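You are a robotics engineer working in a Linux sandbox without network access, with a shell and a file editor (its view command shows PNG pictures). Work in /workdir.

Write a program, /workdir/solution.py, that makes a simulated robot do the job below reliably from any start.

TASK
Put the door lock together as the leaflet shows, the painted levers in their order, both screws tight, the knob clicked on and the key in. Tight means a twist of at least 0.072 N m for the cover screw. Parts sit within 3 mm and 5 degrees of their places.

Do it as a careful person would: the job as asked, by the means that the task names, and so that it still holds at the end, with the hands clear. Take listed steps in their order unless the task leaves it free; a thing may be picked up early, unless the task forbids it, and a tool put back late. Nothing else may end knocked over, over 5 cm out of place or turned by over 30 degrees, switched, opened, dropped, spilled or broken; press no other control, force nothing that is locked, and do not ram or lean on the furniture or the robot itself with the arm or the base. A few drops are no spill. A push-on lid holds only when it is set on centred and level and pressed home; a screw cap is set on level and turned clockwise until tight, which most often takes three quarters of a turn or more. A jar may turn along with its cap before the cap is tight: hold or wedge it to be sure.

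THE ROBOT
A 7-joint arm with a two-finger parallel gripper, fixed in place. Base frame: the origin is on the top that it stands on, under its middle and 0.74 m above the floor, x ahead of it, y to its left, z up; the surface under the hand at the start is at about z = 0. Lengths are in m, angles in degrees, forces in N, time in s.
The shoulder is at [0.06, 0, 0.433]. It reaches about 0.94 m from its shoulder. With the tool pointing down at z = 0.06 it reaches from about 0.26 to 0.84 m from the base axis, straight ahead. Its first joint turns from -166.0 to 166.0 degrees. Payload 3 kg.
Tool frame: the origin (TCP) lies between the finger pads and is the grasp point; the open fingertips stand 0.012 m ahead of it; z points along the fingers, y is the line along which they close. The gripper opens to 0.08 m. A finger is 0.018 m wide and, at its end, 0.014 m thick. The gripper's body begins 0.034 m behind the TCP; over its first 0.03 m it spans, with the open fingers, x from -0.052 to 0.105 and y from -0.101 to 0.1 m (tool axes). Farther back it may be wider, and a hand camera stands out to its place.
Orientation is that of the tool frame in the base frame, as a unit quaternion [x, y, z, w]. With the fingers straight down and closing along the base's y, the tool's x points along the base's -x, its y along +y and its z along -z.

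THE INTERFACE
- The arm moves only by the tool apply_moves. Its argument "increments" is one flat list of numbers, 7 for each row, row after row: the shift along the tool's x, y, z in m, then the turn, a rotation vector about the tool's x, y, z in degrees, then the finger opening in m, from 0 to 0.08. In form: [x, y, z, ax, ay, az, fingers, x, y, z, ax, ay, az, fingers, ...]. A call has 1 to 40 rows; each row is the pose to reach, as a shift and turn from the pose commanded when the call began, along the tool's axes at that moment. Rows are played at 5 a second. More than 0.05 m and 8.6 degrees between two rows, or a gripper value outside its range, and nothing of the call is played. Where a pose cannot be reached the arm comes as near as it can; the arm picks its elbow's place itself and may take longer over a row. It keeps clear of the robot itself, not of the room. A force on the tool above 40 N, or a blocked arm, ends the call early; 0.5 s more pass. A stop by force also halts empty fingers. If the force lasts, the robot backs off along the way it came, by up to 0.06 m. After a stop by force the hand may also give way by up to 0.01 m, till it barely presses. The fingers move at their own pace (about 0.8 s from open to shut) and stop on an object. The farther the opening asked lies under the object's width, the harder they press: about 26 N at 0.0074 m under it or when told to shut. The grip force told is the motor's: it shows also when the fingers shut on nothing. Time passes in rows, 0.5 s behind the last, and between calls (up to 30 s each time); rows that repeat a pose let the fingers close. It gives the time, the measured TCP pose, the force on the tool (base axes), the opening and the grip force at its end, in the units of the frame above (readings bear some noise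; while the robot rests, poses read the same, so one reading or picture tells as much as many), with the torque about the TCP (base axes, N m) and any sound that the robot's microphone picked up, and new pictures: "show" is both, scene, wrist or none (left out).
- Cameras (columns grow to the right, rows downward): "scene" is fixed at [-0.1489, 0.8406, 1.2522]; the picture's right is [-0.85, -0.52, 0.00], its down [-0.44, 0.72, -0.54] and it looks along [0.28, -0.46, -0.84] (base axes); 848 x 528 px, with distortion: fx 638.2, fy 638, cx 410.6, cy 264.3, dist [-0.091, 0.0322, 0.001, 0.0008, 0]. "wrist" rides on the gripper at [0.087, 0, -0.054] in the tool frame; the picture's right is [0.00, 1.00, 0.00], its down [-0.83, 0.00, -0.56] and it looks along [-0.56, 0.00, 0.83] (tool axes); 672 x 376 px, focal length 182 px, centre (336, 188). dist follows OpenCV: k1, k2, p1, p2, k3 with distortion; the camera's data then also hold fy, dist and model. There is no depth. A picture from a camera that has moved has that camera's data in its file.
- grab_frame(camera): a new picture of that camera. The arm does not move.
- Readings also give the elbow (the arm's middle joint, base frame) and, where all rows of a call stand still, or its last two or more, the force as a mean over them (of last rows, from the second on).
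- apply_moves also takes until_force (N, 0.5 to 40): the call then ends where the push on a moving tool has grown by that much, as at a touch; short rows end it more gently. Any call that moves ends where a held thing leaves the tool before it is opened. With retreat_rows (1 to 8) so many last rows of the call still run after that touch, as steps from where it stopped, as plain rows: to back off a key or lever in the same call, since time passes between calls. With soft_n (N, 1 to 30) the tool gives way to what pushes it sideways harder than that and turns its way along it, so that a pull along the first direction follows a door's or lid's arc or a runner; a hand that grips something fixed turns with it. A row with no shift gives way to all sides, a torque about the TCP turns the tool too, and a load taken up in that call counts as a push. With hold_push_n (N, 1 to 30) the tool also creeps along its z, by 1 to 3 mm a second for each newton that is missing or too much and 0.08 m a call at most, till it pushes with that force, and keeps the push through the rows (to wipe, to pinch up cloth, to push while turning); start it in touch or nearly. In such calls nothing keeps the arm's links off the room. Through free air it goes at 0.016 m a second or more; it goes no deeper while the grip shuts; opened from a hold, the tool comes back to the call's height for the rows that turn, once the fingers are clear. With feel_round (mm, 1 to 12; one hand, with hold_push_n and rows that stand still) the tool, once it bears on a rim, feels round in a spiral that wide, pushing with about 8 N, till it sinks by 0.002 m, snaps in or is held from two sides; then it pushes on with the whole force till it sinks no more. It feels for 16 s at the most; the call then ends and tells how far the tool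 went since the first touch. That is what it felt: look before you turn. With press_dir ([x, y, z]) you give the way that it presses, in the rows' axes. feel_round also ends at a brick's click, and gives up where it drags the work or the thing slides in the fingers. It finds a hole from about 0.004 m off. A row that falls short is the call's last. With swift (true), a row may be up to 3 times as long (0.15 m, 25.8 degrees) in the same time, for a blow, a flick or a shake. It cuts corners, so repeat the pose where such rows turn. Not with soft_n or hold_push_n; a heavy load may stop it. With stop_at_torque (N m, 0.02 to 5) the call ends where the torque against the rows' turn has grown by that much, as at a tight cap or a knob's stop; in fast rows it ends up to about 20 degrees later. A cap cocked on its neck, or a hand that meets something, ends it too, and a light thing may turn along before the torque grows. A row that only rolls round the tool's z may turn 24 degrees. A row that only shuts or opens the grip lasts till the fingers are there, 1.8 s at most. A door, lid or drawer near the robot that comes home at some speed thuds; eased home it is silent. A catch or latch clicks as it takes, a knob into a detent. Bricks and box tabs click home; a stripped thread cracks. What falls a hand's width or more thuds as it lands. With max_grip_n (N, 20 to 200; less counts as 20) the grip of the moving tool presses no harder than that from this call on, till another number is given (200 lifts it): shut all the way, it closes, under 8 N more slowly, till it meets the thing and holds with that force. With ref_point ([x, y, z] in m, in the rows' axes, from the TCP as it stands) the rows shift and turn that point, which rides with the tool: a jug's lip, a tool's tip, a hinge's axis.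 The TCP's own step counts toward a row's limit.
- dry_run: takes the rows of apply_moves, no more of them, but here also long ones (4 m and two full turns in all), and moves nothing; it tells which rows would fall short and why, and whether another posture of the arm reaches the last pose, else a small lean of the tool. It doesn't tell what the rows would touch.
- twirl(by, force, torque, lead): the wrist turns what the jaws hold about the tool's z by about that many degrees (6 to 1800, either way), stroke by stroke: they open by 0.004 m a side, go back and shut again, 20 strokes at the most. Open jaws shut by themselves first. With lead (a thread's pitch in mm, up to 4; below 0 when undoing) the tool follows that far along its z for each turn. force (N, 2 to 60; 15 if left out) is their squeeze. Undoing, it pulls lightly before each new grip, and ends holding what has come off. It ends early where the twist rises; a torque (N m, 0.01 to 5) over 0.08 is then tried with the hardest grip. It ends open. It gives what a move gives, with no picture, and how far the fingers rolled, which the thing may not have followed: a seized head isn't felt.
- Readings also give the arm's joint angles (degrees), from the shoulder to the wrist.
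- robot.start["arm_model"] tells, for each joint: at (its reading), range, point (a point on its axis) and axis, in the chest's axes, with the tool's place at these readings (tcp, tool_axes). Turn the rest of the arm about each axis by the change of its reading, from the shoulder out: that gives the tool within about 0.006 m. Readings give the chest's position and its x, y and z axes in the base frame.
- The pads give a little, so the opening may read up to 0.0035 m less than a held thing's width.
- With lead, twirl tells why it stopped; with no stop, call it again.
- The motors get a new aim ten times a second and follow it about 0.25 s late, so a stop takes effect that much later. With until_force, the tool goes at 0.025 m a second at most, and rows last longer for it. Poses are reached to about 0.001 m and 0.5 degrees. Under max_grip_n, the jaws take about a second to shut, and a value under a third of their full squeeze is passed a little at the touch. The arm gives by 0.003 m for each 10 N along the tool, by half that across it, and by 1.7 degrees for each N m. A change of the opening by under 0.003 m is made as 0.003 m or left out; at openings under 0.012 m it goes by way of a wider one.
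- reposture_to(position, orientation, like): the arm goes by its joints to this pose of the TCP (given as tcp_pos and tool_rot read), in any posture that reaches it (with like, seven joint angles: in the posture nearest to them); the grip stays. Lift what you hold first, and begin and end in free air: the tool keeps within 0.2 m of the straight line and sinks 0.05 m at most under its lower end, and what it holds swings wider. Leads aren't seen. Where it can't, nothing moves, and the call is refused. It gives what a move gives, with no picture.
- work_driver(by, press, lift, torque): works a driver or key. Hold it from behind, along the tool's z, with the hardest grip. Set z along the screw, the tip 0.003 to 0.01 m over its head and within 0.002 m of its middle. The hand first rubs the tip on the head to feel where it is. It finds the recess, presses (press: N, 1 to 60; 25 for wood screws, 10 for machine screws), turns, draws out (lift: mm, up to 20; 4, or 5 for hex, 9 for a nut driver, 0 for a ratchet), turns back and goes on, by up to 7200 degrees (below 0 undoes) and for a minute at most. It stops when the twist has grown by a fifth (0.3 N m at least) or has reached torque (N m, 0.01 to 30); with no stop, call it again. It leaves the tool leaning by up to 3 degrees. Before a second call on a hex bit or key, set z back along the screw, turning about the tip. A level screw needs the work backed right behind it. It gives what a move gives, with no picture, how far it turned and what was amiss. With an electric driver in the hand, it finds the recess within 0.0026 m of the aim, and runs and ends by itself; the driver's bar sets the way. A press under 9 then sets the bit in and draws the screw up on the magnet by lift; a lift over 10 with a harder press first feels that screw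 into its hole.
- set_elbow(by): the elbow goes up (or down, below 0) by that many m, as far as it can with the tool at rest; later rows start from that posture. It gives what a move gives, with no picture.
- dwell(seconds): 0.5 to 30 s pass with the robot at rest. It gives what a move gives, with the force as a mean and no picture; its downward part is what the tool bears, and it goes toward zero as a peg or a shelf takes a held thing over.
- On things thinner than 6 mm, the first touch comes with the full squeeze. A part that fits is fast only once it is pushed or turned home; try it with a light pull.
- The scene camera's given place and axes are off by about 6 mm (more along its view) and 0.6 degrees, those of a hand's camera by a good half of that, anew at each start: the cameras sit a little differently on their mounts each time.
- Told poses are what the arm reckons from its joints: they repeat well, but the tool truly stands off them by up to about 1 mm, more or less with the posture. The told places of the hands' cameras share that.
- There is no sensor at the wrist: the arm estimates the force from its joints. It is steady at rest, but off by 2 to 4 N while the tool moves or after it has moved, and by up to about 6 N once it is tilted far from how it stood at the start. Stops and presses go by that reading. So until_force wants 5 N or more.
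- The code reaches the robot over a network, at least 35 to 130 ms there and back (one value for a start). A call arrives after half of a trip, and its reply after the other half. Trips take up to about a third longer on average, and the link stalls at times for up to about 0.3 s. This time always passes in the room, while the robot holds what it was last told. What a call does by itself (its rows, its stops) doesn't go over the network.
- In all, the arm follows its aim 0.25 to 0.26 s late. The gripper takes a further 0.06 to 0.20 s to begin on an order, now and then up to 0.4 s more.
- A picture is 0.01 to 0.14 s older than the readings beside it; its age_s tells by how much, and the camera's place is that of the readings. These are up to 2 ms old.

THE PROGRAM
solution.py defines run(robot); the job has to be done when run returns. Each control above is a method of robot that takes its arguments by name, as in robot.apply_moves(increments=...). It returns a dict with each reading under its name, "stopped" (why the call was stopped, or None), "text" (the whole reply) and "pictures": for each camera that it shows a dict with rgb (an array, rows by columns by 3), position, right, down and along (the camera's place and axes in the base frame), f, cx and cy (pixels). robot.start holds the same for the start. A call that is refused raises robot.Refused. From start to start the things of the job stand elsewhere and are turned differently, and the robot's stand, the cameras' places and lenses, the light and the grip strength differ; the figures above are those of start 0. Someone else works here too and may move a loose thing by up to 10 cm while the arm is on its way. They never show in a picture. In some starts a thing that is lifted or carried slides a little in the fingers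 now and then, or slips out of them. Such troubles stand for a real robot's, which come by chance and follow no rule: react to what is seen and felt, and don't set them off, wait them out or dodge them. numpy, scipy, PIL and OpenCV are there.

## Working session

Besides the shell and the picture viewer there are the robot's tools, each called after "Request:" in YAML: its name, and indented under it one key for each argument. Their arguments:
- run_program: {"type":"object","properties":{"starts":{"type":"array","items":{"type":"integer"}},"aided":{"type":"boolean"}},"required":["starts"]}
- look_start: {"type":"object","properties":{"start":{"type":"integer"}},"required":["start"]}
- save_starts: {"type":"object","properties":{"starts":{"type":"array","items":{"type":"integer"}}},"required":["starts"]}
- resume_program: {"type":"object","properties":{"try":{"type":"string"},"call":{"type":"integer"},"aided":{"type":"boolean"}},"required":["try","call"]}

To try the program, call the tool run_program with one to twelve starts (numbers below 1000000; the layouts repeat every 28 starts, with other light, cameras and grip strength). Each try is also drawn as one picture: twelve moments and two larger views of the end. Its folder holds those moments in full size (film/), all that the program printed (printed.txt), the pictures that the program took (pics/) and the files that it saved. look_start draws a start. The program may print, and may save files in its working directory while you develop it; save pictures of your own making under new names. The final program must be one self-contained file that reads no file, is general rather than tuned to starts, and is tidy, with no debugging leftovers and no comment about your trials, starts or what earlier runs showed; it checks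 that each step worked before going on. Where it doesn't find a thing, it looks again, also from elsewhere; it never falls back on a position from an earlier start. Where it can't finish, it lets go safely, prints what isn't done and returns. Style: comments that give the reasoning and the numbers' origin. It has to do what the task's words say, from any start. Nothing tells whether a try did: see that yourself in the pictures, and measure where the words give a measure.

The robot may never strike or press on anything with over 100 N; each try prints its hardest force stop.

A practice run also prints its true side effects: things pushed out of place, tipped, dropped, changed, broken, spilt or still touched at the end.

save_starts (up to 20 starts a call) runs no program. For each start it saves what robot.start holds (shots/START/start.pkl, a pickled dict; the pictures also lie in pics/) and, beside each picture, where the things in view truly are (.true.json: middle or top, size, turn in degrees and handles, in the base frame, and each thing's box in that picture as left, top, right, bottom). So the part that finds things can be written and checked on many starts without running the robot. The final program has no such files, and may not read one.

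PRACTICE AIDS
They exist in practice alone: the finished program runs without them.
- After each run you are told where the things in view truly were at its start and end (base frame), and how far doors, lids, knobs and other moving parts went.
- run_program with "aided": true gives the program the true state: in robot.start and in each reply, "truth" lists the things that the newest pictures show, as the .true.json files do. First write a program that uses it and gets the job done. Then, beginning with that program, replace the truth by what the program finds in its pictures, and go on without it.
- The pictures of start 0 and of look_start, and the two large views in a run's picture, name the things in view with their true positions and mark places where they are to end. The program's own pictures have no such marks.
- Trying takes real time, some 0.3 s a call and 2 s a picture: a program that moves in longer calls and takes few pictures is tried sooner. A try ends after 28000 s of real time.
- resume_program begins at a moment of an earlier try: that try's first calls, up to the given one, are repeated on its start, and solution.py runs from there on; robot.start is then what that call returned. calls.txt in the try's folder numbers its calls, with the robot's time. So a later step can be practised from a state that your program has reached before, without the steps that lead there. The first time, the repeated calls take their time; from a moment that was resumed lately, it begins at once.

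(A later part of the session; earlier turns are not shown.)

```bash
cd /workdir; cat src/j_plans.py; cat dev/exp_lib.py dev/go_on.py dev/exp3.py dev/e.py dev/ed.py dev/d.sh
```

```text
# ----------------------------------------------------------------------------
# Planning how to take a part up and set it down
# ----------------------------------------------------------------------------

# path: the tool's poses from the part out to free air. posture: the arm's at the path's far end.
Taking = namedtuple('Taking', 'cost path posture width opening in_the_way')
# path: from the part out to free air, where the slide begins. A width of 0 is for fingers that stay open.
Slide = namedtuple('Slide', Taking._fields + ('shift',))
Place = namedtuple('Place', 'cost T drop in_lock')
Setting = namedtuple('Setting', 'cost place drop posture')

# The hand can lean far with its camera on top (over 0), but only a little the other way.
PITCHES = (0, 15, -15, -25, 30, 38, 45, 52, 60, 70, 78)


def hand_room(tools, opening, blocks, half_width=9):
    """The least distance from the fingers, or 2 mm short of that from the hand's body, to the blocks."""
    skin = finger_skin(round(opening, 4), half_width)
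    return np.minimum(gap(carry(tools, skin[:, :3]), skin[:, 3], blocks, 3 * MM),
                      gap(carry(tools, PALM_SPHERES[:, :3]), PALM_SPHERES[:, 3], blocks, 5 * MM) - 2 * MM)


def leaning(R, pitch, depth):
    """The tool pitched about its y, and set so that the fingertips' lower corners are a depth past the origin."""
    inset = depth / (np.cos(np.radians(pitch)) + abs(np.sin(np.radians(pitch))))
    return pose(R=R @ rot(1, pitch)) @ pose([np.sign(pitch) * (9 * MM - inset), 0, inset - FINGERTIP])


def grasps(name, T, choice=None):
    """(cost, tool pose, width) for each pinch, either way round and at several pitches."""
    step = STEPS[name]
    downs = [-T[:3, 2]] * int(tilt_of(T) < 50) + [-Z] * int(tilt_of(T) > 8)
    for pinch, side, down in product(choice or step.pinches, (1, -1), downs):
        y = side * T[:3, :3] @ pinch.across
        if abs(y[2]) < 0.6:
            y = unit(y * [1, 1, 0]) if abs(y[2]) < 0.12 and tilt_of(T) > 50 else y
            x = unit(np.cross(y, down))
            for pitch in PITCHES:
                tool = pose(spot(T, pinch.point)) @ leaning(np.c_[x, y, np.cross(x, y)], pitch, pinch.depth)
                # A thin part is held by the corners of the pads alone if the hand leans.
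                lean = (180 - tilt_of(inv(T) @ tool)) * (1.5 if name in LEVERS + ['cover'] and tilt_of(T) < 50 else 0.4)
                awkward = max(pitch - 60, 0) + 20 * abs(y[2]) - 4 * tool[:3, 0] @ T[:3, :3] @ step.facing
                yield pinch.cost + lean + awkward, tool, pinch.width


def grabs(thing, T, rng, count=12000):
    """Makeshift grasps at random spots and angles, to get a part out of a corner where no proper one fits."""
    points, normals = carry(T, thing.surface[0]), thing.surface[1] @ T[:3, :3].T
    turns = rot(2, rng.uniform(0, 360, count)) @ FINGERS_DOWN @ rot(0, rng.laplace(0, 4, count))
    for target, R in zip(rng.choice(carry(T, thing.inner), count), turns):
        pitch = rng.uniform(-30, 62)
        tool = pose(target) @ leaning(R, pitch, rng.uniform(1.5, 6) * MM)
        x, y, z = carry(inv(tool), points).T
        inside = np.minimum(9 * MM - np.abs(x), FINGERTIP - z)
        # Each pad needs a face to bear on that is within 40 degrees of square, even if the aim is 2 mm off.
        squareness = normals @ tool[:3, 1] * (inside > 2 * MM)
        if min(squareness.max(), -squareness.min()) > 0.77:
            low, high = y[inside > 0].min(), y[inside > 0].max()
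            bite = y[squareness > 0.77].max() - y[squareness < -0.77].min()
            cost = (94 - 0.3 * tilt_of(inv(T) @ tool) + 40 * (2 - np.ptp(squareness)) + 1500 * (high - low - bite)
                    + 300 * length(target - spot(T, thing.centre)))
            if high - low < min(bite + 8 * MM, 0.06):
                yield cost, tool @ pose((low + high) / 2 * Y), high - low


def cheapest(plans, count):
    """The best of the first few plans, which come roughly in order of cost."""
    return min(islice(filter(None, plans), count), key=first, default=None)


class Planner:
    """Plans for one part, among the other things as they lie now."""

    def __init__(self, bench, name, reserved=()):
        self.bench, self.arm, self.name, self.thing, self.reserved = bench, bench.arm, name, THINGS[name], list(reserved)
        self.T, self.blocks = bench.guesses[name], bench.blocks(name) + STAND
        self.outline = self.thing.samples[0][:150]
        movable = [other for other in bench.loose() if other not in (name, 'key', 'spindle')]
        self.neighbours = {other: THINGS[other].blocks(bench.poses[other]) for other in movable}
        self.fixed = bench.blocks(name, *movable) + STAND

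        # Is something tall near enough to be in the way of the hand's body, and which way leads away from it?
        self.middle, ways = bench.middle(name), rot(2, np.arange(0, 360, 10)) @ X
        self.tall, over = [b for b in self.fixed if b.bounds[5] > 0.09], self.middle * [1, 1, 0] + 0.085 * Z
        self.cramped = gap(over[None], 0, self.tall, 1) < 0.14 or length((over - SHOULDER)[:2]) > 0.73
        self.out = ways[sum(gap((over + far * ways)[:, None], 0, self.tall, 1) for far in (0.03, 0.06, 0.1)).argmax()]

    def next_move(self, failures, clearing):
        """The plan that gets the part farthest: into the lock, else to a free place, else slid into the open.

        Gives the plan and the places that it is meant for.
        """
        proper = list(grasps(self.name, self.T))
        if self.name == 'cover':
            # It is too heavy for the corners of the pads.
            proper = [grasp for grasp in proper if tilt_of(inv(self.T) @ grasp[1]) > 160]
        free, found = self.free_places(self.stances()), [(np.inf, None, None)]

        def consider(options, places, shifting, extra):
            if places and min(found, key=first)[0] > extra + 30 * shifting + 10:
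                plan = self.taking(options, places, failures, shifting)
                found.extend([(plan.cost + extra, plan, places)] if plan else [])

        for shifting in (False, True):
            consider(proper, [] if clearing else self.seats(), shifting, 0)
            consider(proper, free, shifting, 45)
        if min(found, key=first)[0] > 60:
            makeshift = list(grabs(self.thing, self.T, self.arm.rng)) if min(found, key=first)[0] > 110 else []
            slide = self.sliding(makeshift, failures)
            found.extend([(slide.cost + (50 if self.thing.radius > 0.04 else 120), slide, None)] if slide else [])
            if self.name != 'cover':
                consider(makeshift, free, True, 45)
                if tilt_of(self.T) > 40:
                    consider(proper + makeshift, self.free_places([(45, self.T[:3, :3])]), True, 100)
        return min(found, key=first)[1:]

    def ground(self, plan):
        """The stretch of the bench that a plan needs free."""
        shift = plan.shift if isinstance(plan, Slide) else (plan.path[-1] - plan.path[0])[:3, 3]
        return [around(self.middle + share * shift, self.thing.radius / MM) for share in np.linspace(0, 1, 6)]

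    def lying_on(self):
        """The parts that lifting this one would lift too."""
        found, heights = [], np.array([2, 3.5, 5, 7, 9, 12, 15, 20])
        for other, blocks in self.neighbours.items():
            thing, T = THINGS[other], self.bench.poses[other]
            rising = gap(carry(raised(self.T, heights), self.thing.inner[:200]), 0, blocks, MM)
            sinking = gap(carry(raised(T, -heights), thing.inner[:200]), 0, self.thing.blocks(self.T), MM)
            if min(rising.min(), sinking.min()) < -0.9 * MM:
                found.append(other)
        return sorted(found, key=lambda other: -self.bench.middle(other)[2])

    def seats(self):
        step = STEPS[self.name]
        return [Place(0, T, step.drop, True) for T in self.bench.poses['case'] @ step.seat @ step.aside @ self.thing.twins]

    def stances(self):
        """(cost, rotation) of the ways to put the part down.

        Close over the bench, the hand can turn a part over by little more than 80 degrees. So one that is
        not upright may be let go leaning, if it will fall upright, or onto a side as a step on the way.
        """
        thing, T, found = self.thing, self.T, [(0, UPRIGHT)] * (self.name not in ('key', 'spindle'))
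        if tilt_of(T) > 40 or not found:
            for axis in SIDES[[0, 1, 3, 4]] if abs(T[2, 2]) > 0.8 else [unit(np.cross(T[2, :3], Z))]:
                leans, rest = turn(np.outer(np.arange(181), axis)), np.arange(181)
                heights = np.pad(thing.poise(leans), 1, constant_values=1)
                for _ in leans:
                    rest += np.argmin([heights[rest], heights[rest + 1], heights[rest + 2]], 0) - 1
                for angle in {*range(15, 170, 15), *rest} - {0}:
                    outcome = angle if angle in rest else rest[angle + 10]
                    if outcome < tilt_of(T) - 30 or tilt_of(T) < 40:
                        found.append((5 + outcome / 3.5 + abs(angle - outcome) / 4, leans[angle]))
        return found

    def free_places(self, stances):
        """Places on the bare bench within easy reach."""
        bench, thing = self.bench, self.thing
        points = spread_over(bench.workplace(180), 0.02)
        room = gap(points[:, None], 0, self.blocks[1:] + self.reserved, 0.2) - thing.radius
        depth, reach = carry(inv(bench.frame()), points)[:, 1], length((points - SHOULDER)[:, :2])
        cost = (20 * length(points - self.middle) + 300 * np.maximum(0.08 - room, 0)
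                + 300 * (0.13 - gap(points[:, None] + 0.065 * Z, 0, self.tall, 0.13))
                + 200 * np.maximum(np.abs(reach - 0.52) - 0.13, 0) + 500 * np.maximum(-0.46 - depth, 0))
        cost[(room < 0.02) | (depth < thing.radius - 0.54) | (np.abs(reach - 0.52) > 0.23)] = np.inf
        places = []
        for _ in range(3):
            best = cost.argmin()
            for (extra, R), yaw in product(stances, range(0, 360, 45) if np.isfinite(cost[best]) else []):
                T = pose(points[best], rot(2, yaw) @ R) @ pose(-thing.middle)
                # The wrist cannot point the fingers back at the robot, so the top of a lying part should not face away.
                extra += (extra >= 30) * 25 * abs(T[:3, 2] @ unit(points[best]) + 0.3)
                places.append(Place(0.3 * cost[best] + extra, raised(T, -thing.foot(T) / MM), 6, False))
            cost[length(points - points[best]) < 0.1] = np.inf
        return places

    def setting(self, grip, width, places):
        """How to bring the part to one of the places; grip is the tool's pose in the part's frame."""

        def plan(place):
            tool, drops = place.T @ grip, np.arange(0, place.drop + 0.1, 0.5)
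            top = max(88 - self.thing.foot(place.T) / MM, STEPS[self.name].hover + 25)
            if hand_room(raised(tool, np.linspace(place.drop, top, 6)), width + 2 * MM, self.blocks).min() < -0.2 * MM:
                return None
            drop = drops[(hand_room(raised(tool, drops), width + 2 * MM, self.blocks) >= -0.2 * MM).argmax()]
            posture = self.arm.posture_for(raised(tool, np.linspace(drop, top, 3)), self.blocks)
            return posture and Setting(place.cost + 1.5 * drop + 0.04 * posture[1], place, drop, posture[0])

        turning = length(turn_of(inv(self.arm.T) @ [place.T for place in places] @ grip)) if places else []
        options = [(place.cost + angle / 100, place.T @ grip, place) for place, angle in zip(places, turning)]
        return cheapest((plan(place) for _, _, place in self.ranked(options, [], self.blocks)), 8)

    def clear_path(self, path, opening, blocks):
        """Whether the hand gets through with the part. What the part touches now is its support."""
        tools = along(path, 12 * MM)
        if hand_room(tools, opening, blocks, 10).min() < 0:
            return False
        points = carry(tools @ inv(path[0]) @ self.T, self.outline)
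        apart = [b for b in nearby(blocks, points.reshape(-1, 3), 0) if gap(points[0], 0, [b]) > 0]
        return gap(points + 2 * MM * Z, 0, apart).min() > -MM and gap(points, 0, STAND[:1]).min() > 4 * MM

    def to_free_air(self, tool):
        return raised(tool, max(112 - tool[2, 3] / MM, 15))

    def taking(self, options, places, failures, shifting):
        """A grasp that also suits one of the places. With shifting, other parts may be in its way."""
        blocks, out = nearby(self.fixed if shifting else self.blocks, self.middle[None], 0.4), self.out
        tight = blocks + self.thing.blocks(self.T)

        def plan(cost, tool, width):
            spare = next((s for s in (14, 9, 5) if hand_room(tool, width + (s + 1.5) * MM, tight, 9.7) >= 0), None)
            if spare is None:
                return None
            opening, up = width + spare * MM, unit(Z - tool[:3, 1] * tool[2, 1])
            for detour, way in enumerate((40 * up, -70 * tool[:3, 2], 70 * out + 12 * Z, 150 * out + 20 * Z)):
                path = [tool, pose(way * MM) @ tool, self.to_free_air(pose(way * MM) @ tool)]
                if abs(way @ tool[:3, 1]) > 3:
                    # The fingers have to be off the part before the hand goes sideways.
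                    path = [tool, *(pose(14 * MM * up) @ np.array(path))]
                if self.clear_path(path, opening, blocks):
                    posture = self.arm.posture_for(along(path, 0.04), self.fixed)
                    setting = posture and self.setting(inv(self.T) @ tool, width, places)
                    if not setting:
                        return None
                    others = [other for other, own in self.neighbours.items() if shifting and not (
                        self.clear_path(path, opening + 1.5 * MM, own) and hand_room(tool, width, own) > 0)]
                    cost += (14 - spare) ** 2 / 6 + 5 * detour + 0.04 * posture[1] + setting.cost + 30 * len(others)
                    return Taking(cost, path, posture[0], width, opening, others)
            return None

        roomy = (grasp for grasp in self.ranked(options, failures, tight)
                 if hand_room(grasp[1], grasp[2] + 1.5 * MM, tight, 9.7) >= 0)
        return cheapest((plan(*grasp) for grasp in islice(roomy, 150)), 6)

    def ranked(self, options, failures, blocks):
        """The options (cost, tool pose, ...) that leave room for the hand's body; those like earlier failures last."""
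        options = list(options)
        tools = np.array([option[1] for option in options]).reshape(-1, 4, 4)
        room = gap(carry(tools, PALM_SPHERES[:, :3]), PALM_SPHERES[:, 3], blocks, 5 * MM)
        extra = 15 - gap(carry(tools, PALM_SPHERES[:, :3]), PALM_SPHERES[:, 3], STAND, 15 * MM) / MM
        for failure in failures:
            way = inv(failure) @ tools
            extra += 40 * (length(way[:, :3, 3]) < 15 * MM) * np.maximum(1 - length(turn_of(way)) / 40, 0)
        return sorted(((option[0] + more, *option[1:]) for option, more, free in zip(options, extra, room > 2 * MM)
                       if free), key=first)

    def slides(self):
        """The level shifts after which the part is easier to grasp: (cost, shift, parts in the way), the best first."""
        cells = grid(*[np.arange(-30, 31)] * 2, [0])
        shifts, points = cells * 10 * MM, carry(raised(self.T, 2), self.outline)
        tools = [tool for _, tool, _ in sorted(grasps(self.name, self.T), key=first)[:2]]
        tools = pose(shifts)[:, None] @ (tools or [pose(self.middle, FINGERS_DOWN)])
        # Here the plate counts as a wall, so that it also matters how far the hand would reach into it.
        walls = self.tall + [block(STAND[0].T, *np.outer([-1, 1], STAND[0].half / MM + 500 * Z))]
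        room = gap(carry(tools, PALM_SPHERES[:, :3]), PALM_SPHERES[:, 3], walls, 15 * MM).max(1) / MM
        reach = length((tools[:, 0, :3, 3] - SHOULDER)[:, :2]) / MM
        trouble = 15 - room + 60 * (room < 6) + np.maximum(np.abs(reach - 480) - 250, 0)

        def met(blocks, margin):
            return gap(points + shifts[:, None], 0, blocks) < min(margin, gap(points, 0, blocks) - 0.5 * MM)

        barred = met(self.fixed[1:], 5 * MM) | (carry(inv(self.bench.frame()) @ pose(shifts), points)[..., 1].min(1) < -0.56)
        if self.thing.foot(self.T) > 4 * MM:
            # The part lies up on something, and should not slide off it.
            borne = (gap((points - 3 * MM * Z + shifts[:, None])[..., None, :], 0, self.blocks[1:]) < 1.5 * MM).sum(1)
            trouble += 40 * (borne < 0.7 * borne[len(cells) // 2])
        # A place from which a second slide leads on to a good one is also a gain.
        onward = np.where(barred, 1e3, trouble + 15)
        for _ in range(40):
            onward = np.where(barred, 1e3, np.minimum(onward, cv2.erode(onward.reshape(61, 61), None).ravel() + 1.5))
        trouble = np.minimum(trouble, onward)
        ways = (np.multiply.outer(np.linspace(0, 1, 40), cells).round() @ [61, 1, 0]).astype(int) + len(cells) // 2
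        hits = {other: met(blocks, 22 * MM if self.name in LEVERS else 6 * MM)[ways].any(0)
                for other, blocks in self.neighbours.items()}
        costs = 0.5 * trouble + 40 * length(shifts) + sum((25 if other in SCREWS else 12) * hits[other] for other in hits)
        useful = ~barred[ways].any(0) & (trouble < trouble[len(cells) // 2] - 8)
        return [(costs[i], shifts[i], [other for other in hits if hits[other][i]]) for i in np.argsort(costs) if useful[i]]

    def purchases(self, makeshift):
        """Ways to get a purchase on the part: (cost, tool pose, width, opening, the one way that it pushes, if so)."""
        T, thing = self.T, self.thing
        for (cost, tool, width), spare in product(grasps(self.name, T, SLIDING_PINCHES.get(self.name)), (10, 5)):
            yield 0.2 * cost + 10 - spare, tool, width, width + spare * MM, None

        # Wide open, the hand may stand to one side; the fingers sweep the part to the middle as they shut.
        for (cost, tool, width), side in product(makeshift, (0, 1, -1)):
            aside = side * (34 * MM - width / 2)
            yield 0.5 * cost + 500 * abs(aside), tool @ pose(aside * Y), width, width + 10 * MM + 2 * abs(aside), None

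        # Two fingertips behind one side of the part push it straight, if its centre is between them.
        corners, centre = carry(T, thing.corners), spot(T, thing.centre)
        for way in (unit(side * [1, 1, 0]) for side in SIDES @ T[:3, :3].T if abs(side[2]) < 0.5):
            behind = centre * [1, 1, 0] + way * ((corners - centre) @ way).min() + Z * max(thing.foot(T) - 2 * MM, MM)
            asides = [0] + [-15 * MM, 15 * MM] * int(np.ptp(corners @ np.cross(way, Z)) > 0.09)
            for side, pitch, aside in product((1, -1), PITCHES, asides):
                R, opening = np.c_[side * way, side * np.cross(way, Z), -Z], max(14 * MM, 1.5 * abs(aside))
                tools = pose(behind - np.outer(np.arange(3, 40, 2) * MM, way)) @ leaning(R, pitch, 0) @ pose(aside * Y)
                for tool in tools[hand_room(tools, opening, thing.blocks(T)) > 2.5 * MM][:1]:
                    yield 15 + 0.15 * abs(pitch) + 300 * abs(aside), tool, 0, opening, way

        # With the hand rolled, the outer corner of one fingertip is its lowest point.
        for yaw, pitch, roll in product(range(0, 360, 20) if self.name in HOLES else (), (-20, 30, 45), (-16, 16)):
            R, tips = rot(2, yaw) @ FINGERS_DOWN @ rot(1, pitch) @ rot(0, roll), grid([-9, 9], [-49, 49], [12]) * MM
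            tool = pose(spot(T, np.array(HOLES[self.name]) * MM), R) @ pose(-tips[(tips @ R[2]).argmin()])
            yield 400 * thing.radius + 0.15 * abs(pitch), tool, 0, 70 * MM, None

    def sliding(self, makeshift, failures):
        """A way to slide a part that the hand cannot lift from where it is into the open."""
        fixed, slides = nearby(self.fixed, self.middle[None], 0.5), self.slides()

        def plan(cost, tool, width, opening, way):
            own = self.thing.blocks(raised(self.T, 0 if width else -3))
            height = np.ptp(carry(self.T, self.thing.corners)[:, 2]) / MM
            over = raised(tool, 0 if width else min(height + 6, 10 if way is None else 60))
            for outside in (raised(over, 40), over @ pose(-70 * MM * Z)):
                path = [tool, over, outside, self.to_free_air(outside)][bool(width):]
                if hand_room(along(path, 12 * MM), opening, fixed + own).min() >= 0:
                    break
            else:
                return None
            suitable = (slide for slide in slides if way is None or unit(slide[1]) @ way > 0.985)
            for extra, shift, others in islice(suitable, 0, 60, 2 if way is None else 1):
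                whole = along([*(pose(shift) @ np.array(path[::-1])), *path], 15 * MM)
                if hand_room(whole, opening, fixed).min() >= 0:
                    posture = self.arm.posture_for([*whole[::3], whole[-1]], self.fixed)
                    if posture:
                        met = [other for other, blocks in self.neighbours.items()
                               if other not in others and hand_room(whole, opening, blocks).min() < 0]
                        cost += extra + 0.04 * posture[1] + 12 * len(met)
                        return Slide(cost, path, posture[0], width, opening, others + met, shift)
            return None

        options = self.ranked(self.purchases(makeshift), failures, fixed) if slides else []
        reachable = (option for option in options
                     if hand_room(option[1], option[3], fixed) >= 0 and len(postures(option[1])))
        return cheapest((plan(*option) for option in islice(reachable, 150)), 6)
import pickle, os, sys, builtins, time, traceback
np.set_printoptions(precision=1, suppress=True, linewidth=170)
def six(T): return np.r_[T[:3,3]*1000,turn_of(T)]
def fmt(x):
    if isinstance(x,(float,np.floating)): return round(float(x),2)
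    if isinstance(x,np.ndarray): return '['+' '.join('%g'%(round(float(v),1)+0) for v in x.ravel())+']'
    return x
def print(*a):
    with open('dbg.txt','a') as f: builtins.print(DEV['robot'].n,*map(fmt,a),file=f)
LIMIT=600; DEV={}; T0=time.time()
def trace(*a):
    a=list(a)
    if getattr(a[-1],'shape',0)==(4,4):
        with open('log.pkl','ab') as f: pickle.dump(dict(tag=a[0],n=DEV['robot'].n,name=a[1],T=a[-1]),f)
        a[-1:]=['vs',versus(a[1],a[-1],DEV['robot'].truth)]
    if a[0] in('FITTED','survey'):
        import resource
        a+=['t=%d cpu=%d sim=%d mem=%d'%(time.time()-T0,time.process_time(),DEV['job'].arm.reply['clock'],resource.getrusage(0).ru_maxrss/1000)]; j=DEV['job']; b=j.bench
        pickle.dump(dict(poses=b.poses,guesses=b.guesses,fitted=b.fitted,wood=b.wood,mount=j.arm.mount,tight=j.tight,opening=j.arm.opening),open('state%d.pkl'%DEV['robot'].n,'wb'))
    print(*a)
class Proxy:
    def __init__(s,r): s.r=r; s.start=r.start; s.Refused=r.Refused; s.n=0; s.truth={}; s.eat(r.start)
    def eat(s,r):
        k=0
        for t in r.get('truth',[]):
            if t['name'].endswith('screw'): k+=1; s.truth['screw%d'%k]=t
            s.truth[t['name']]=t
    def __getattr__(s,name):
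        def f(**k):
            d={a:(np.round(b,3).tolist() if a in('position','press_dir') else np.round(b).astype(int).tolist() if a=='like' else (len(b)//7,np.round(np.array(b[-7:])*[1e3,1e3,1e3,1,1,1,1e3],1).tolist()) if a=='increments' else b) for a,b in k.items() if a!='orientation'}
            with open('trace.txt','a') as o:
                t=time.time()
                try: r=getattr(s.r,name)(**k)
                except s.Refused as e: o.write(f'REFUSED {name} {d} {e}\n'); raise
                s.n+=1; s.eat(r)
                o.write(f"{s.n} {time.time()-t:.1f}s {name} {d} -> "+(f"t={r['clock']} p={r['tcp_pos']} F={r['ft_force']} w={r['gripper_width']} q={np.round(r['joint angles']).astype(int).tolist()} {r['stopped'] or ''} {' '.join(l for l in r['text'].splitlines() if 'heard' in l or 'short' in l or 'went' in l)}" if 'tcp_pos' in r else r['text'][:300])+'\n')
            return r
        return f
_look=Arm.look
def look(self):
    v=_look(self); j=DEV['job']
    with open('log.pkl','ab') as f: pickle.dump(dict(tag='look',n=DEV['robot'].n,tool=v.tool,opening=v.opening,mount=self.mount,f=v.f,c=v.centre+.5,poses=j.bench.poses,name=j.hand.name,hold=j.hand.hold,truth=DEV['robot'].truth,q=self.q,png=cv2.imencode('.png',v.rgb)[1]),f)
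    return v
Arm.look=look
_init=Job.__init__
def init(self,robot): DEV['job']=self; _init(self,robot)
Job.__init__=init
def guarded(f):
    def run(robot):
        import signal,threading
        def late(*a): raise KeyboardInterrupt('watchdog')
        signal.signal(signal.SIGALRM,late); signal.alarm(LIMIT)
        t=threading.Timer(LIMIT+60,lambda:os._exit(1)); t.daemon=True; t.start()
        DEV['robot']=Proxy(robot); cv2.setNumThreads(1)
        try: f(DEV['robot'])
        except BaseException: print(traceback.format_exc())
        signal.alarm(0); t.cancel()
    return run
TN={'follower':'follower','deadbolt':'deadbolt','snib':'snib','spring':'latch spring','latch bolt':'latch bolt','cover':'lock cover','keep':'bolt keep','key':'door key','spindle':'square spindle','rose':'knob rose','knob':'oval door knob','first screw':'cover screw','second screw':'cover screw'}
for c in ('red','blue','yellow','green','orange'): TN[c+' lever']=c+'-painted lock lever'
def versus(n,T,truth):
    t=truth.get(TN.get(n)); m=spot(T,THINGS[n].middle)
    if t is None: return np.zeros(0)
    if 'screw' in n: t=min((truth[k] for k in truth if k.startswith('screw') or k=='cover screw'),key=lambda t:length(m-t['centre']))
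    per={'spindle':90,'knob':180,'spring':180,'rose':1e-3}.get(n,1e-3 if 'screw' in n else 360)
    return np.r_[(m-t['centre'])*1000,wrap(yaw_of(T)-t.get('yaw',0),per),0 if n=='spring' else tilt_of(T)-t.get('tilt',0)]
_persist=Job.persist
def persist(self,action,name,tries):
    try: _persist(self,action,name,min(tries,TRIES))
    except Exception as e:
        print('GAVE UP',name,e if isinstance(e,Setback) else traceback.format_exc())
        try: self.free_hand()
        except Exception: print(traceback.format_exc())
        if name=='cover' or action.__name__=='x': raise
Job.persist=persist
TRIES=4; LIMIT=3900
run=guarded(run)
def restore(robot,s):
    st=pickle.load(open(f'/workdir/dev/poses/state{s}.pkl','rb')); j=Job(robot); b=j.bench
    b.poses,b.guesses,b.wood,j.arm.mount=st['poses'],st['guesses'],st['wood'],st['mount']; b.unknown_height=60
    j.arm.line(at(z=max(0, 340 - j.arm.aim[2, 3] / MM)) @ j.arm.aim)
    return j
def steps(j,names,tries=2):
    for name in names:
        j.hand.failures=[]
        try:
            if name=='tighten':
                for n in SCREWS: n in j.bench.fitted and j.persist(j.tighten,n,2)
            else: j.persist(j.advance,name,tries); j.bench.fitted.append(name); trace('FITTED',name)
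        except Exception as e:
            print('GAVE UP',name,e if isinstance(e,Setback) else traceback.format_exc()); j.free_hand()
            if name=='cover': return
def main(robot):
    s=[k for k in range(32) if length(np.subtract(pickle.load(open(f'/workdir/shots/{k}/start.pkl','rb'))['tcp_pos'],robot.start['tcp_pos']))<3e-4][0]
    if os.path.exists(f'/workdir/dev/poses/state{s}.pkl'): j=restore(robot,s)
    else: j=Job(robot); j.get_bearings()
    EXP(j,s)
run=guarded(main)
def pinch_test(j):
    arm,b=j.arm,j.bench; b.locate('cover'); first_=True
    for pitch,dx,tip,grip in [(0,0,3.5,60),(0,0,2.6,200),(15,0,2.8,60),(15,-2,2.8,200),(30,0,2.8,200),(30,-3,2.8,200),(-15,0,2.8,200),(42,-2,2.8,200)]:
        t=DEV['robot'].truth['lock cover']; T=pose(np.array(t['centre'])*[1,1,0],rot(2,t['yaw']))
        R=rot(2,-90)@FINGERS_DOWN@rot(1,pitch); s,c=np.sin(np.radians(pitch)),np.cos(np.radians(pitch))
        # pad point 7 mm past the TCP over the tab's middle
        tool=T@at(-37.65,-27+dx,tip+12*c+9*abs(s))@at(y=-7*R[1,2])@pose(R=R)
        if first_: arm.travel(arm.posture_for(raised(tool,[0,50,100]),b.blocks())[0],b.air_blocks()); first_=False
        arm.set_fingers(.053); arm.line(raised(tool,25)); arm.feel(tool,step=.003); arm.play([arm.aim]*6,0,max_grip_n=grip); o=[arm.width/MM,arm.reply['grip_force'],(arm.T-tool)[2,3]/MM]; f0=arm.force
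        arm.line(raised(tool,70),.008); arm.look(); o+=['tilt',DEV['robot'].truth['lock cover'].get('tilt',0)]
        arm.note(arm.robot.dwell(seconds=6)); arm.look(); o+=[DEV['robot'].truth['lock cover'].get('tilt',0),arm.width/MM,arm.force-f0]
        arm.feel(tool,8,.004); arm.set_fingers(.053); arm.line(raised(tool,70)); arm.look()
        print('pinch',pitch,dx,tip,grip,*o)
def EXP(j,s):
    if s==7: pinch_test(j)
    if s in(7,14,23,24): steps(j,['follower','cover','first screw','second screw','keep','key','spindle','rose','knob'] if s!=7 else ['follower','cover','key','spindle','rose','knob'])
LIMIT=1500
def sub(f,*pairs):
    f='/workdir/src/'+[g for g in __import__('os').listdir('/workdir/src') if g.startswith(f+'_')][0]; s=open(f).read()
    for a,b in zip(pairs[::2],pairs[1::2]):
        if isinstance(a,tuple):
            assert s.count(a[0])==1,(s.count(a[0]),a); i=s.index(a[0]); j=s.index(a[1],i) if a[1] else len(s); s=s[:i]+b+s[j:]
        else:
            assert s.count(a)==1,(s.count(a),a); s=s.replace(a,b)
    open(f,'w').write(s)
#!/bin/sh
# d.sh run start from to [width]
awk -v a=$3 -v b=$4 '$1+0>=a && $1+0<=b' ../runs/$1_start$2/dbg.txt | grep -vE "^[0-9]+ (${X:-sight})" | sed -E 's/stopped in row [0-9]+: //; s/(first|second) screw/\1/; s/ lever//g' | cut -c1-${5:-135}
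```

```bash
cd /workdir; cat src/d_parts.py src/e_view.py; grep -n "def \|^class \|^[A-Z_]* = " src/a_geometry.py src/b_kinematics.py src/c_shapes.py | cut -c1-170
```

```text
# ----------------------------------------------------------------------------
# The things of the job, measured from close pictures (mm). Each stands on z = 0
# of its frame and is turned as it sits in the case: x toward the keep, y toward
# the snib.
# ----------------------------------------------------------------------------

BOARD, FLOOR, RIM = 22, 25, 45
SPINDLE_AXIS, KEY_AXIS, PIVOT = (14, 16), (5, -42), (-46, -14)
POSTS = ((-62, 18), (60, 16))


def ring(outer, inner, z0, z1, x=0, y=0):
    return prism(circle(outer, x, y), z0, z1, [circle(inner, x, y)])


def case_solids():
    walls = [(-80, -77, -65, 65), (-77, 80, -65, -62), (-77, 21.6, 62, 65), (42.4, 80, 62, 65),
             (77, 80, -62, -30), (77, 80, 2, 31), (77, 80, 53, 62)]
    ribs = [(-24, -12, -3.5, -0.3), (-24, -12, -27.7, -24.5), (-33.8, -30.7, -22, -6), (-33, -13, 31.6, 34.5),
            (-33, -13, 49.5, 52.4), (28, 40, 34.5, 37.5), (28, 40, 46.5, 49.5)]
    return ([box(-104.4, 127.6, -91.6, 91.6, 0, BOARD), box(-80, 80, -65, 65, BOARD, FLOOR),
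             box(80, 115.5, -71.3, 71.3, BOARD, FLOOR), box(16, 48, 65, 78, BOARD, FLOOR),
             box(-46.5, -42, 34.5, 49.5, FLOOR, 39),
             ring(11, 7.3, FLOOR, 28, *SPINDLE_AXIS), ring(5.5, 3.5, FLOOR, 28, *KEY_AXIS),
             lathe([(7.5, FLOOR), (7.5, 29)], *PIVOT), lathe([(3.5, 29), (3.5, 41.8), (1.8, RIM)], *PIVOT)]
            + [box(*wall, FLOOR, RIM) for wall in walls] + [box(*rib, FLOOR, 28.8) for rib in ribs]
            + [ring(6.5, 2.8, FLOOR, RIM, *post) for post in POSTS]
            + [lathe([(3, FLOOR), (3, 38.5), (1.6, 41)], 101, y) for y in (-63, 63)]
            + [lathe([(4.5, BOARD), (4.5, 23.5)], x, y) for x in (-94, 117.3) for y in (-81.4, 81.4)])


def lever(colour, belly):
    """A lever about its pivot hole; the five differ in how far the belly bulges."""
    outline = [(-10, -7), (-7, -10), (22.5, -10), (35, -belly), (65, -belly), (74.5, -12), (92, -12), (92, 12),
               (10, 12), (-7, 10), (-10, 7)]
    return Thing(colour, [prism(outline, 0, 2.4, [circle(4.1), rectangle(60, 68, -7.2, 7.2), rectangle(72, 80, -4.3, 4.3)]),
                          mark(rectangle(8, 56, -9.2, 11), 2.4)], ((9, -9, 2.4), (55, 9, 2.4)))


def knob_solids():
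    rings = ((20, 11.6, 26), (25.9, 16.1, 30), (27, 16.5, 40.4), (24.5, 13.4, 44), (18.1, 10, 47.7))
    return [lathe([(11, 0), (11, 26)]), loft([level(circle(1) * [a, b], z) for a, b, z in rings])]


UPRIGHT, LEAFLET_LEAN = np.eye(3), rot(0, 60)
HALVES, QUARTERS, ALL_ROUND = (rot(2, np.arange(0, 360, step)) for step in (180, 90, 15))
SCREW = Thing('grey', [lathe([(2.3, 0), (2.3, 11.7)]), lathe([(4.3, 11.7), (4.3, 14.1), (3.3, 15.5)])],
              spacing=1, spins=2, twins=ALL_ROUND)
THINGS = {
    'stand': Thing('grey', [box(*PLATE), lathe([(112, 0), (112, 70)], sides=40)], None, UPRIGHT, 4),
    'case': Thing('grey', case_solids(), ((-75, -60, 25), (112, 60, 27)), UPRIGHT),
    'leaflet': Thing('grey', [box(-210, 210, 0, 305, -1, 0)], ((-208, 2, 0), (208, 303, 0)), LEAFLET_LEAN, 4),
    'drivers': Thing('green', [box(-95, 95, -35, 35, 0, 70), box(23, 63, -20, 20, 110, 224),
                               lathe([(14, 100), (14, 196)], -40.5, 0)], ((25, -17, 130), (60, 17, 224)), UPRIGHT, 4),
    'rack': Thing('wood', [box(-130, 130, -128, 128, 0, 6)]
                  + [box(x - 4, x + 4, -119, 119, 6, 14.8) for x in (-102, -42, 40, 100)], None, UPRIGHT, 4),
    'pin block': Thing('wood', [box(-79, 79, -20, 20, 0, 22.6)], None, UPRIGHT, 2),
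    'cover': Thing('grey', [prism(rectangle(-80, 80, -65, 65), 0, 2.5,
                                  [circle(3.1, *POSTS[0]), circle(3.1, *POSTS[1]), circle(7.7, *SPINDLE_AXIS)]),
                            box(-57.2, -18.1, -33, -21, 2.5, 12.5), lathe([(13.8, 2.5), (13.8, 8.5)], 5, -46.5),
                            mark(circle(4, *KEY_AXIS), 8.5), mark(rectangle(2.4, 7.6, -55.7, -45), 8.5)]),
    'keep': Thing('grey', [box(-15.4, 15.4, -71, 71, 21, 23.3), box(12.6, 15.4, -71, 71, 0, 21),
                           box(-15.4, 12.6, -71, -55, 0, 21), box(-15.4, 12.6, 55, 71, 0, 21)]),
    'red lever': lever('red', 13.4), 'blue lever': lever('blue', 15.3), 'green lever': lever('green', 14.3),
    'orange lever': lever('orange', 16.2), 'yellow lever': lever('yellow', 17.2),
    'latch bolt': Thing('grey', [box(-50.5, -43.4, -12, 10.6, 0, 15), box(-43.4, 12.7, -2, 6, 0, 13), moved(
        prism([(12.7, 0), (50.3, 0), (50.3, 2.8), (37.8, 17), (12.7, 17)], -12, 8), rot(0, 90))]),
    'deadbolt': Thing('brass', [box(-62, 26.8, -9.8, 9.8, 0, 3.1), box(26.8, 62.1, -14.8, 14.8, 0, 15.9),
                                lathe([(3, 3), (3, 15.8), (1.6, 19)], -2, 0)]),
    'knob': Thing('brass', knob_solids(), twins=HALVES),
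    'rose': Thing('brass', [lathe([(20, 0), (20, 7.5), (17.3, 10)], sides=32), mark(circle(6.1), 10)],
                  spins=2, twins=ALL_ROUND),
    'snib': Thing('brass', [box(-14, 14, 2.3, 12.3, 0, 19), box(-9.3, 9.3, -3.2, 2.3, 0, 14),
                            box(-8, 8, -12.3, -3.2, 0, 14)]),
    'follower': Thing('brass', [lathe([(6.8, 0), (6.8, 3.5)]), lathe([(10, 3.5), (10, 16.5)]),
                                box(-9, -2.2, 4, 20.5, 4, 14.6),
                                prism(circle(6.8), 16.5, 22.5, [rectangle(-4.3, 4.3, -4.3, 4.3)])]),
    'key': Thing('grey', [moved(prism(circle(13, 0, 59.7), -2.2, 2.2, [circle(5.6, 0, 62.4)]), rot(2, 90) @ rot(0, 90)),
                          lathe([(2.9, 0), (2.9, 48)]), box(-1.3, 1.3, -12.8, -2, 5, 18.2)]),
    'spindle': Thing('grey', [box(-4, 4, -4, 4, 0, 56)], twins=np.r_[QUARTERS, QUARTERS @ rot(0, 180)]),
    'spring': Thing('striped', [moved(lathe([(6.6, -17.2), (6.6, 17.2)]), rot(1, 90))], spins=0, twins=HALVES,
                    coils=[moved(lathe([(6.7, x), (6.7, x + 2)]), rot(1, 90)) for x in (-12, -1, 10)]),
    'first screw': SCREW, 'second screw': SCREW,
}
# ----------------------------------------------------------------------------
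# Pictures, and fitting shapes to their edges
# ----------------------------------------------------------------------------

def camera_pose(picture):
    axes = np.array([picture['right'], picture['down'], picture['along']]).T
    return pose(picture['position'], Rotation.from_matrix(axes).as_matrix())


def sample(image, pixels):
    """Image values between the pixels, at (rows x columns x 2) places."""
    return cv2.remap(image, pixels.astype(np.float32), None, cv2.INTER_LINEAR,
                     borderMode=cv2.BORDER_REPLICATE).astype(np.float32)


def finger_poses(tool, opening):
    return [tool @ at(yaw=yaw) @ pose(Y * opening / 2) for yaw in (0, 180)]


# The hand camera in the tool frame, as the pictures' data tell it.
TOLD_MOUNT = camera_pose({'position': (0.08667, 0, -0.053), 'right': Y, 'down': (-0.827, 0, -0.5622),
                          'along': (-0.5622, 0, 0.827)})
PAD = Shape([loft([level(rectangle(-8.8, 8.8, 1.1, 8.6), -5.8), level(rectangle(-8.8, 8.8, 1.1, 9.6), 9.2)])], 1)
FINGER_HULLS = [grid([-9, 9], [0, 14.5], [-6, 12]) * MM,
                np.r_[grid([-9, 9], [5, 14.5], [-6]), grid([-10.5, 10.5], [5, 27], [-26, -36])] * MM]


class View:
    def __init__(self, tool, mount, picture, opening):
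        self.tool, self.rgb, self.opening = tool, picture['rgb'], opening
        self.f, self.centre = picture['f'], np.array([picture['cx'], picture['cy']]) - 0.5
        self.smooth = cv2.GaussianBlur(self.rgb, (0, 0), 0.5)
        self.remount(mount)

    def remount(self, mount):
        """Place the camera, and mask the fingers and the hand's body, which begins at row 324."""
        self.T, clear = self.tool @ mount, np.zeros(self.rgb.shape[:2], np.uint8)
        clear[1:324, 1:-1] = 1
        for finger in finger_poses(self.tool, self.opening):
            for hull in FINGER_HULLS:
                cv2.fillConvexPoly(clear, cv2.convexHull(self.project(carry(finger, hull)).round().astype(np.int32)), 0)
        self.clear = cv2.erode(clear, None, iterations=2) > 0

    @property
    def eye(self):
        return self.T[:3, 3]

    def project(self, points):
        local = (points - self.eye) @ self.T[:3, :3]
        return local[..., :2] * (self.f / np.maximum(local[..., 2:], 1e-3)) + self.centre

    def shows(self, pixels):
        rows, columns = self.clear.shape
        u, v = np.moveaxis(np.clip(pixels + 0.5, 0, [columns - 1, rows - 1]).astype(int), -1, 0)
        return self.clear[v, u]

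    def edge_points(self, shape, T, others=()):
        """Which of a shape's edge points this picture shows, past other things (shape, pose)."""
        shown = shape.visible(spot(inv(T), self.eye))
        shown = shown[self.shows(self.project(carry(T, shape.points[shown])))]
        for other, place in others:
            points = carry(T, shape.points[shown])
            behind = shadowed(self.eye, points, [block(place, other.low / MM, other.high / MM)])
            if behind.any():
                behind[behind] = other.hides(spot(inv(place), self.eye), carry(inv(place), points[behind]))
                shown = shown[~behind]
        return shown

    def nearest_edges(self, pixels, normals, reach):
        """For each pixel, the way along its normal to the likeliest edge, and how plain that is (0 to 1)."""
        offsets = np.arange(-reach - 1.5, reach + 1.6, 0.5)
        line = pixels[:, None] + offsets[:, None] * normals[:, None]
        along = normals[:, None, ::-1] * [1, -1]
        colours = sum(sample(self.smooth, line + k * along) for k in (-1, 0, 1)) / 3
        slope = length(colours[:, 2:] - colours[:, :-2])
        contrast = slope / (length(colours[:, 1:-1]) + 60)
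        peak = (slope[:, 1:-1] >= slope[:, :-2]) & (slope[:, 1:-1] > slope[:, 2:])
        plain = peak * np.clip((contrast[:, 1:-1] - 0.012) / 0.05, 0, None)
        best = (np.sqrt(plain) * np.exp(-(offsets[2:-2] / reach) ** 2)).argmax(1)
        n = np.arange(len(pixels))
        before, top, after = slope[n, best], slope[n, best + 1], slope[n, best + 2]
        fine = 0.25 * (after - before) / np.maximum(2 * top - before - after, 1e-3)
        return offsets[best + 2] + np.clip(fine, -0.25, 0.25), np.minimum(plain[n, best], 1)


class Match:
    """A shape's edge points paired with the edges of one picture."""

    def __init__(self, view, shape, T, shown, reach):
        self.points = carry(T, shape.points[shown])
        pixels = view.project(self.points)
        steps = view.project(self.points + shape.steps[shown] @ T[:3, :3].T) - pixels
        normals = unit(steps)[:, ::-1] * [1, -1]
        self.errors, plain = view.nearest_edges(pixels, normals, reach)
        self.extent = np.minimum(length(steps), 3) / 2
        self.weights = self.extent * plain / (1 + (self.errors / (0.35 * reach)) ** 2) ** 2
        self.support = self.extent * plain * np.exp(-self.errors ** 2)
        self.slopes = np.stack([((view.project(self.points + 0.01 * MM * axis) - pixels) * normals).sum(1) * 100
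                                for axis in np.eye(3)], 1)

    def jacobian(self, frame):
        """Pixels per mm and degree of a motion along and about the frame's axes."""
        arms = (self.points - frame[:3, 3]) / MM
        return np.c_[self.slopes @ frame[:3, :3], np.radians(np.cross(arms, self.slopes) @ frame[:3, :3])]


def fit(shape, T, views, spread, frame=None, others=(), reach=4.0):
    """Lay a shape's edges on those of the pictures; gives the pose and the share of edges found.

    The spread (mm and degrees, along and about the frame's axes) tells how far off the first pose may be.
    """
    frame = pose(spot(T, shape.middle)) if frame is None else frame
    start, motion, stiffness, found = inv(frame) @ T, np.zeros(6), 2 / np.square(spread), 0.0
    for step, span in enumerate(np.geomspace(reach, 1.2, 9)):
        if step % 4 == 0:
            shown = [view.edge_points(shape, T, others) for view in views]
        matches = [Match(view, shape, T, points, span) for view, points in zip(views, shown) if len(points) > 3]
        H, g = np.diag(stiffness), -stiffness * motion
        for match in matches:
            J = match.jacobian(frame)
            H, g = H + J.T * match.weights @ J, g + J.T * match.weights @ match.errors
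        motion += np.linalg.solve(H, g)
        T = frame @ nudge(motion) @ start
        found = sum(match.support.sum() for match in matches) / (sum(match.extent.sum() for match in matches) + 3)
    return T, found


def mount_from_pads(views):
    """The camera's mount, shifted so that the dark finger pads lie on their pictures (to about 1 mm)."""
    shifts, total = grid(*[np.arange(-10, 11)] * 3) * MM, 0
    for view in views:
        light = np.log(view.smooth.sum(-1, dtype=np.float32) + 30)
        for T in finger_poses(view.tool, view.opening):
            rim = PAD.points[PAD.visible(spot(inv(T), view.eye))][::3] - PAD.middle
            inner, outer = (sample(light, view.project(carry(T, PAD.middle + scale * rim)
                                                       - (shifts @ view.tool[:3, :3].T)[:, None]))
                            for scale in (0.87, 1.13))
            total += np.clip(outer - inner, -0.4, 0.4).sum(1)
    return pose(shifts[total.argmax()]) @ TOLD_MOUNT


def calibrate(views, mount, case):
    """Fit the camera's mount and the case's pose together to pictures from many sides.

    The case fixes how the camera is turned, the finger pads where it sits. Each picture
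    may also be shifted by a few tenths of a mm, as the arm's reckoning varies with its posture.
    """
    stiffness = 1 / np.r_[2, 2, 2, 0.5, 0.5, 0.5, 5, 5, 1, 0.1, 0.1, 2, np.full(3 * len(views), 0.35)] ** 2
    total, shape = np.zeros(len(stiffness)), THINGS['case']
    for reach in np.geomspace(5, 1.2, 12):
        H, g = np.diag(stiffness), -stiffness * total
        for view, own in zip(views, np.arange(12, len(total)).reshape(-1, 3)):
            view.remount(mount)
            T = pose(total[own] * MM) @ case
            match = Match(view, shape, T, view.edge_points(shape, T), reach)
            terms = [(match, np.c_[-match.jacobian(view.T), match.jacobian(T), match.slopes], np.r_[:12, own])]
            for T in finger_poses(view.tool, view.opening):
                shown = PAD.visible(spot(inv(T), view.eye))
                match = Match(view, PAD, T, shown[PAD.points[shown, 1] > 1.5 * MM], min(reach, 3))
                terms.append((match, -match.jacobian(view.T), np.r_[:6]))
            for match, J, columns in terms:
                H[np.ix_(columns, columns)] += J.T * match.weights @ J
                g[columns] += J.T * match.weights @ match.errors
        step = np.linalg.solve(H, g)
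        total, mount, case = total + step, mount @ nudge(step[:6]), case @ nudge(step[6:12])
    return mount, case
src/a_geometry.py:11:MM = 1e-3
src/a_geometry.py:20:def rot(axis, degrees):
src/a_geometry.py:32:def turn(vector):
src/a_geometry.py:37:def turn_of(R):
src/a_geometry.py:42:def pose(position=(0, 0, 0), R=np.eye(3)):
src/a_geometry.py:49:def at(x=0, y=0, z=0, yaw=0):
src/a_geometry.py:54:def raised(T, height):
src/a_geometry.py:59:def inv(T):
src/a_geometry.py:63:def carry(T, points):
src/a_geometry.py:68:def spot(T, point):
src/a_geometry.py:73:def length(v):
src/a_geometry.py:77:def unit(v):
src/a_geometry.py:81:def wrap(degrees, period=360):
src/a_geometry.py:85:def yaw_of(T):
src/a_geometry.py:89:def tilt_of(T):
src/a_geometry.py:93:def between(A, B, fractions):
src/a_geometry.py:100:def along(corners, step):
src/a_geometry.py:107:def grid(*axes):
src/a_geometry.py:112:def nudge(motion):
src/a_geometry.py:120:def block(T, low, high, round_=False):
src/a_geometry.py:127:def slab(height):
src/a_geometry.py:131:def around(point, radius):
src/a_geometry.py:136:def nearby(blocks, points, margin):
src/a_geometry.py:142:def gap(points, radii, blocks, horizon=0.04):
src/a_geometry.py:160:def shadowed(eye, points, blocks):
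src/b_kinematics.py:7:SHOULDER = np.array([0.06, 0.0, 0.433])
src/b_kinematics.py:8:UPPER_ARM = np.array([0.0825, 0.0, 0.316])
src/b_kinematics.py:9:FOREARM = np.array([-0.0825, 0.0, 0.384])
src/b_kinematics.py:10:WRIST_TO_TCP = np.array([-0.088, 0.0, 0.207])
src/b_kinematics.py:11:RANGES = np.array([[-164, 164], [-99, 99], [-164, 164], [6, 174], [-164, 164], [-33, 120], [-209, 119]], float)
src/b_kinematics.py:12:FINGERS_DOWN = np.diag([-1.0, 1.0, -1.0])
src/b_kinematics.py:13:FINGERTIP = 12 * MM
src/b_kinematics.py:17:PLATE = (-175, 148, -131, 217, 68, 102)
src/b_kinematics.py:18:STAND = [block(np.eye(4), *corners) for corners in (
src/b_kinematics.py:24:def links(q):
src/b_kinematics.py:36:def tool_pose(q):
src/b_kinematics.py:40:def slack(q):
src/b_kinematics.py:45:def postures(T, step=8.0):
src/b_kinematics.py:69:def follow(q, path):
src/b_kinematics.py:86:def spheres(*groups):
src/b_kinematics.py:92:LINK_SPHERES = (
src/b_kinematics.py:96:PALM_SPHERES = spheres(
src/b_kinematics.py:102:def finger_spheres(opening):
src/b_kinematics.py:109:def finger_skin(opening, half_width=9):
src/b_kinematics.py:119:def hand_spheres(opening):
src/b_kinematics.py:123:def clearance(q, hand, blocks):
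src/b_kinematics.py:136:def plan_route(start, goal, hand, blocks, margin, rng):
src/b_kinematics.py:145:    def free_share(a, b):
src/c_shapes.py:6:def circle(radius, x=0, y=0, sides=20):
src/c_shapes.py:11:def rectangle(x0, x1, y0, y1):
src/c_shapes.py:15:def level(outline, z):
src/c_shapes.py:19:def band(lower, upper):
src/c_shapes.py:24:def prism(outline, z0, z1, holes=()):
src/c_shapes.py:30:def box(x0, x1, y0, y1, z0, z1):
src/c_shapes.py:34:def loft(loops):
src/c_shapes.py:38:def lathe(profile, x=0, y=0, sides=20):
src/c_shapes.py:43:def mark(outline, z):
src/c_shapes.py:48:def moved(solid, R=np.eye(3), shift=(0, 0, 0)):
src/c_shapes.py:52:class Shape:
src/c_shapes.py:55:    def __init__(self, solids, spacing=1.5):
src/c_shapes.py:95:    def crossings(self, eye, points, side=1, short=0.0):
src/c_shapes.py:107:    def holds(self, points):
src/c_shapes.py:111:    def hides(self, eye, points):
src/c_shapes.py:114:    def visible(self, eye):
src/c_shapes.py:121:    def blocks(self, T):
src/c_shapes.py:125:SIDES = np.r_[np.eye(3), -np.eye(3)]
src/c_shapes.py:128:class Thing(Shape):
src/c_shapes.py:134:    def __init__(self, colour, solids, coloured=None, stance=None, spacing=1.5, spins=None, twins=(np.eye(3),), coils=()):
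src/c_shapes.py:154:    def scatter(self, weights, count, rng):
src/c_shapes.py:163:    def top(self, side, rng):
src/c_shapes.py:168:    def swatches(self, T, count):
src/c_shapes.py:172:    def stable_rests(self, rng):
src/c_shapes.py:182:    def poise(self, R):
src/c_shapes.py:186:    def upright_twin(self, T):
src/c_shapes.py:191:    def levelled(self, T):
src/c_shapes.py:197:    def foot(self, T):
```

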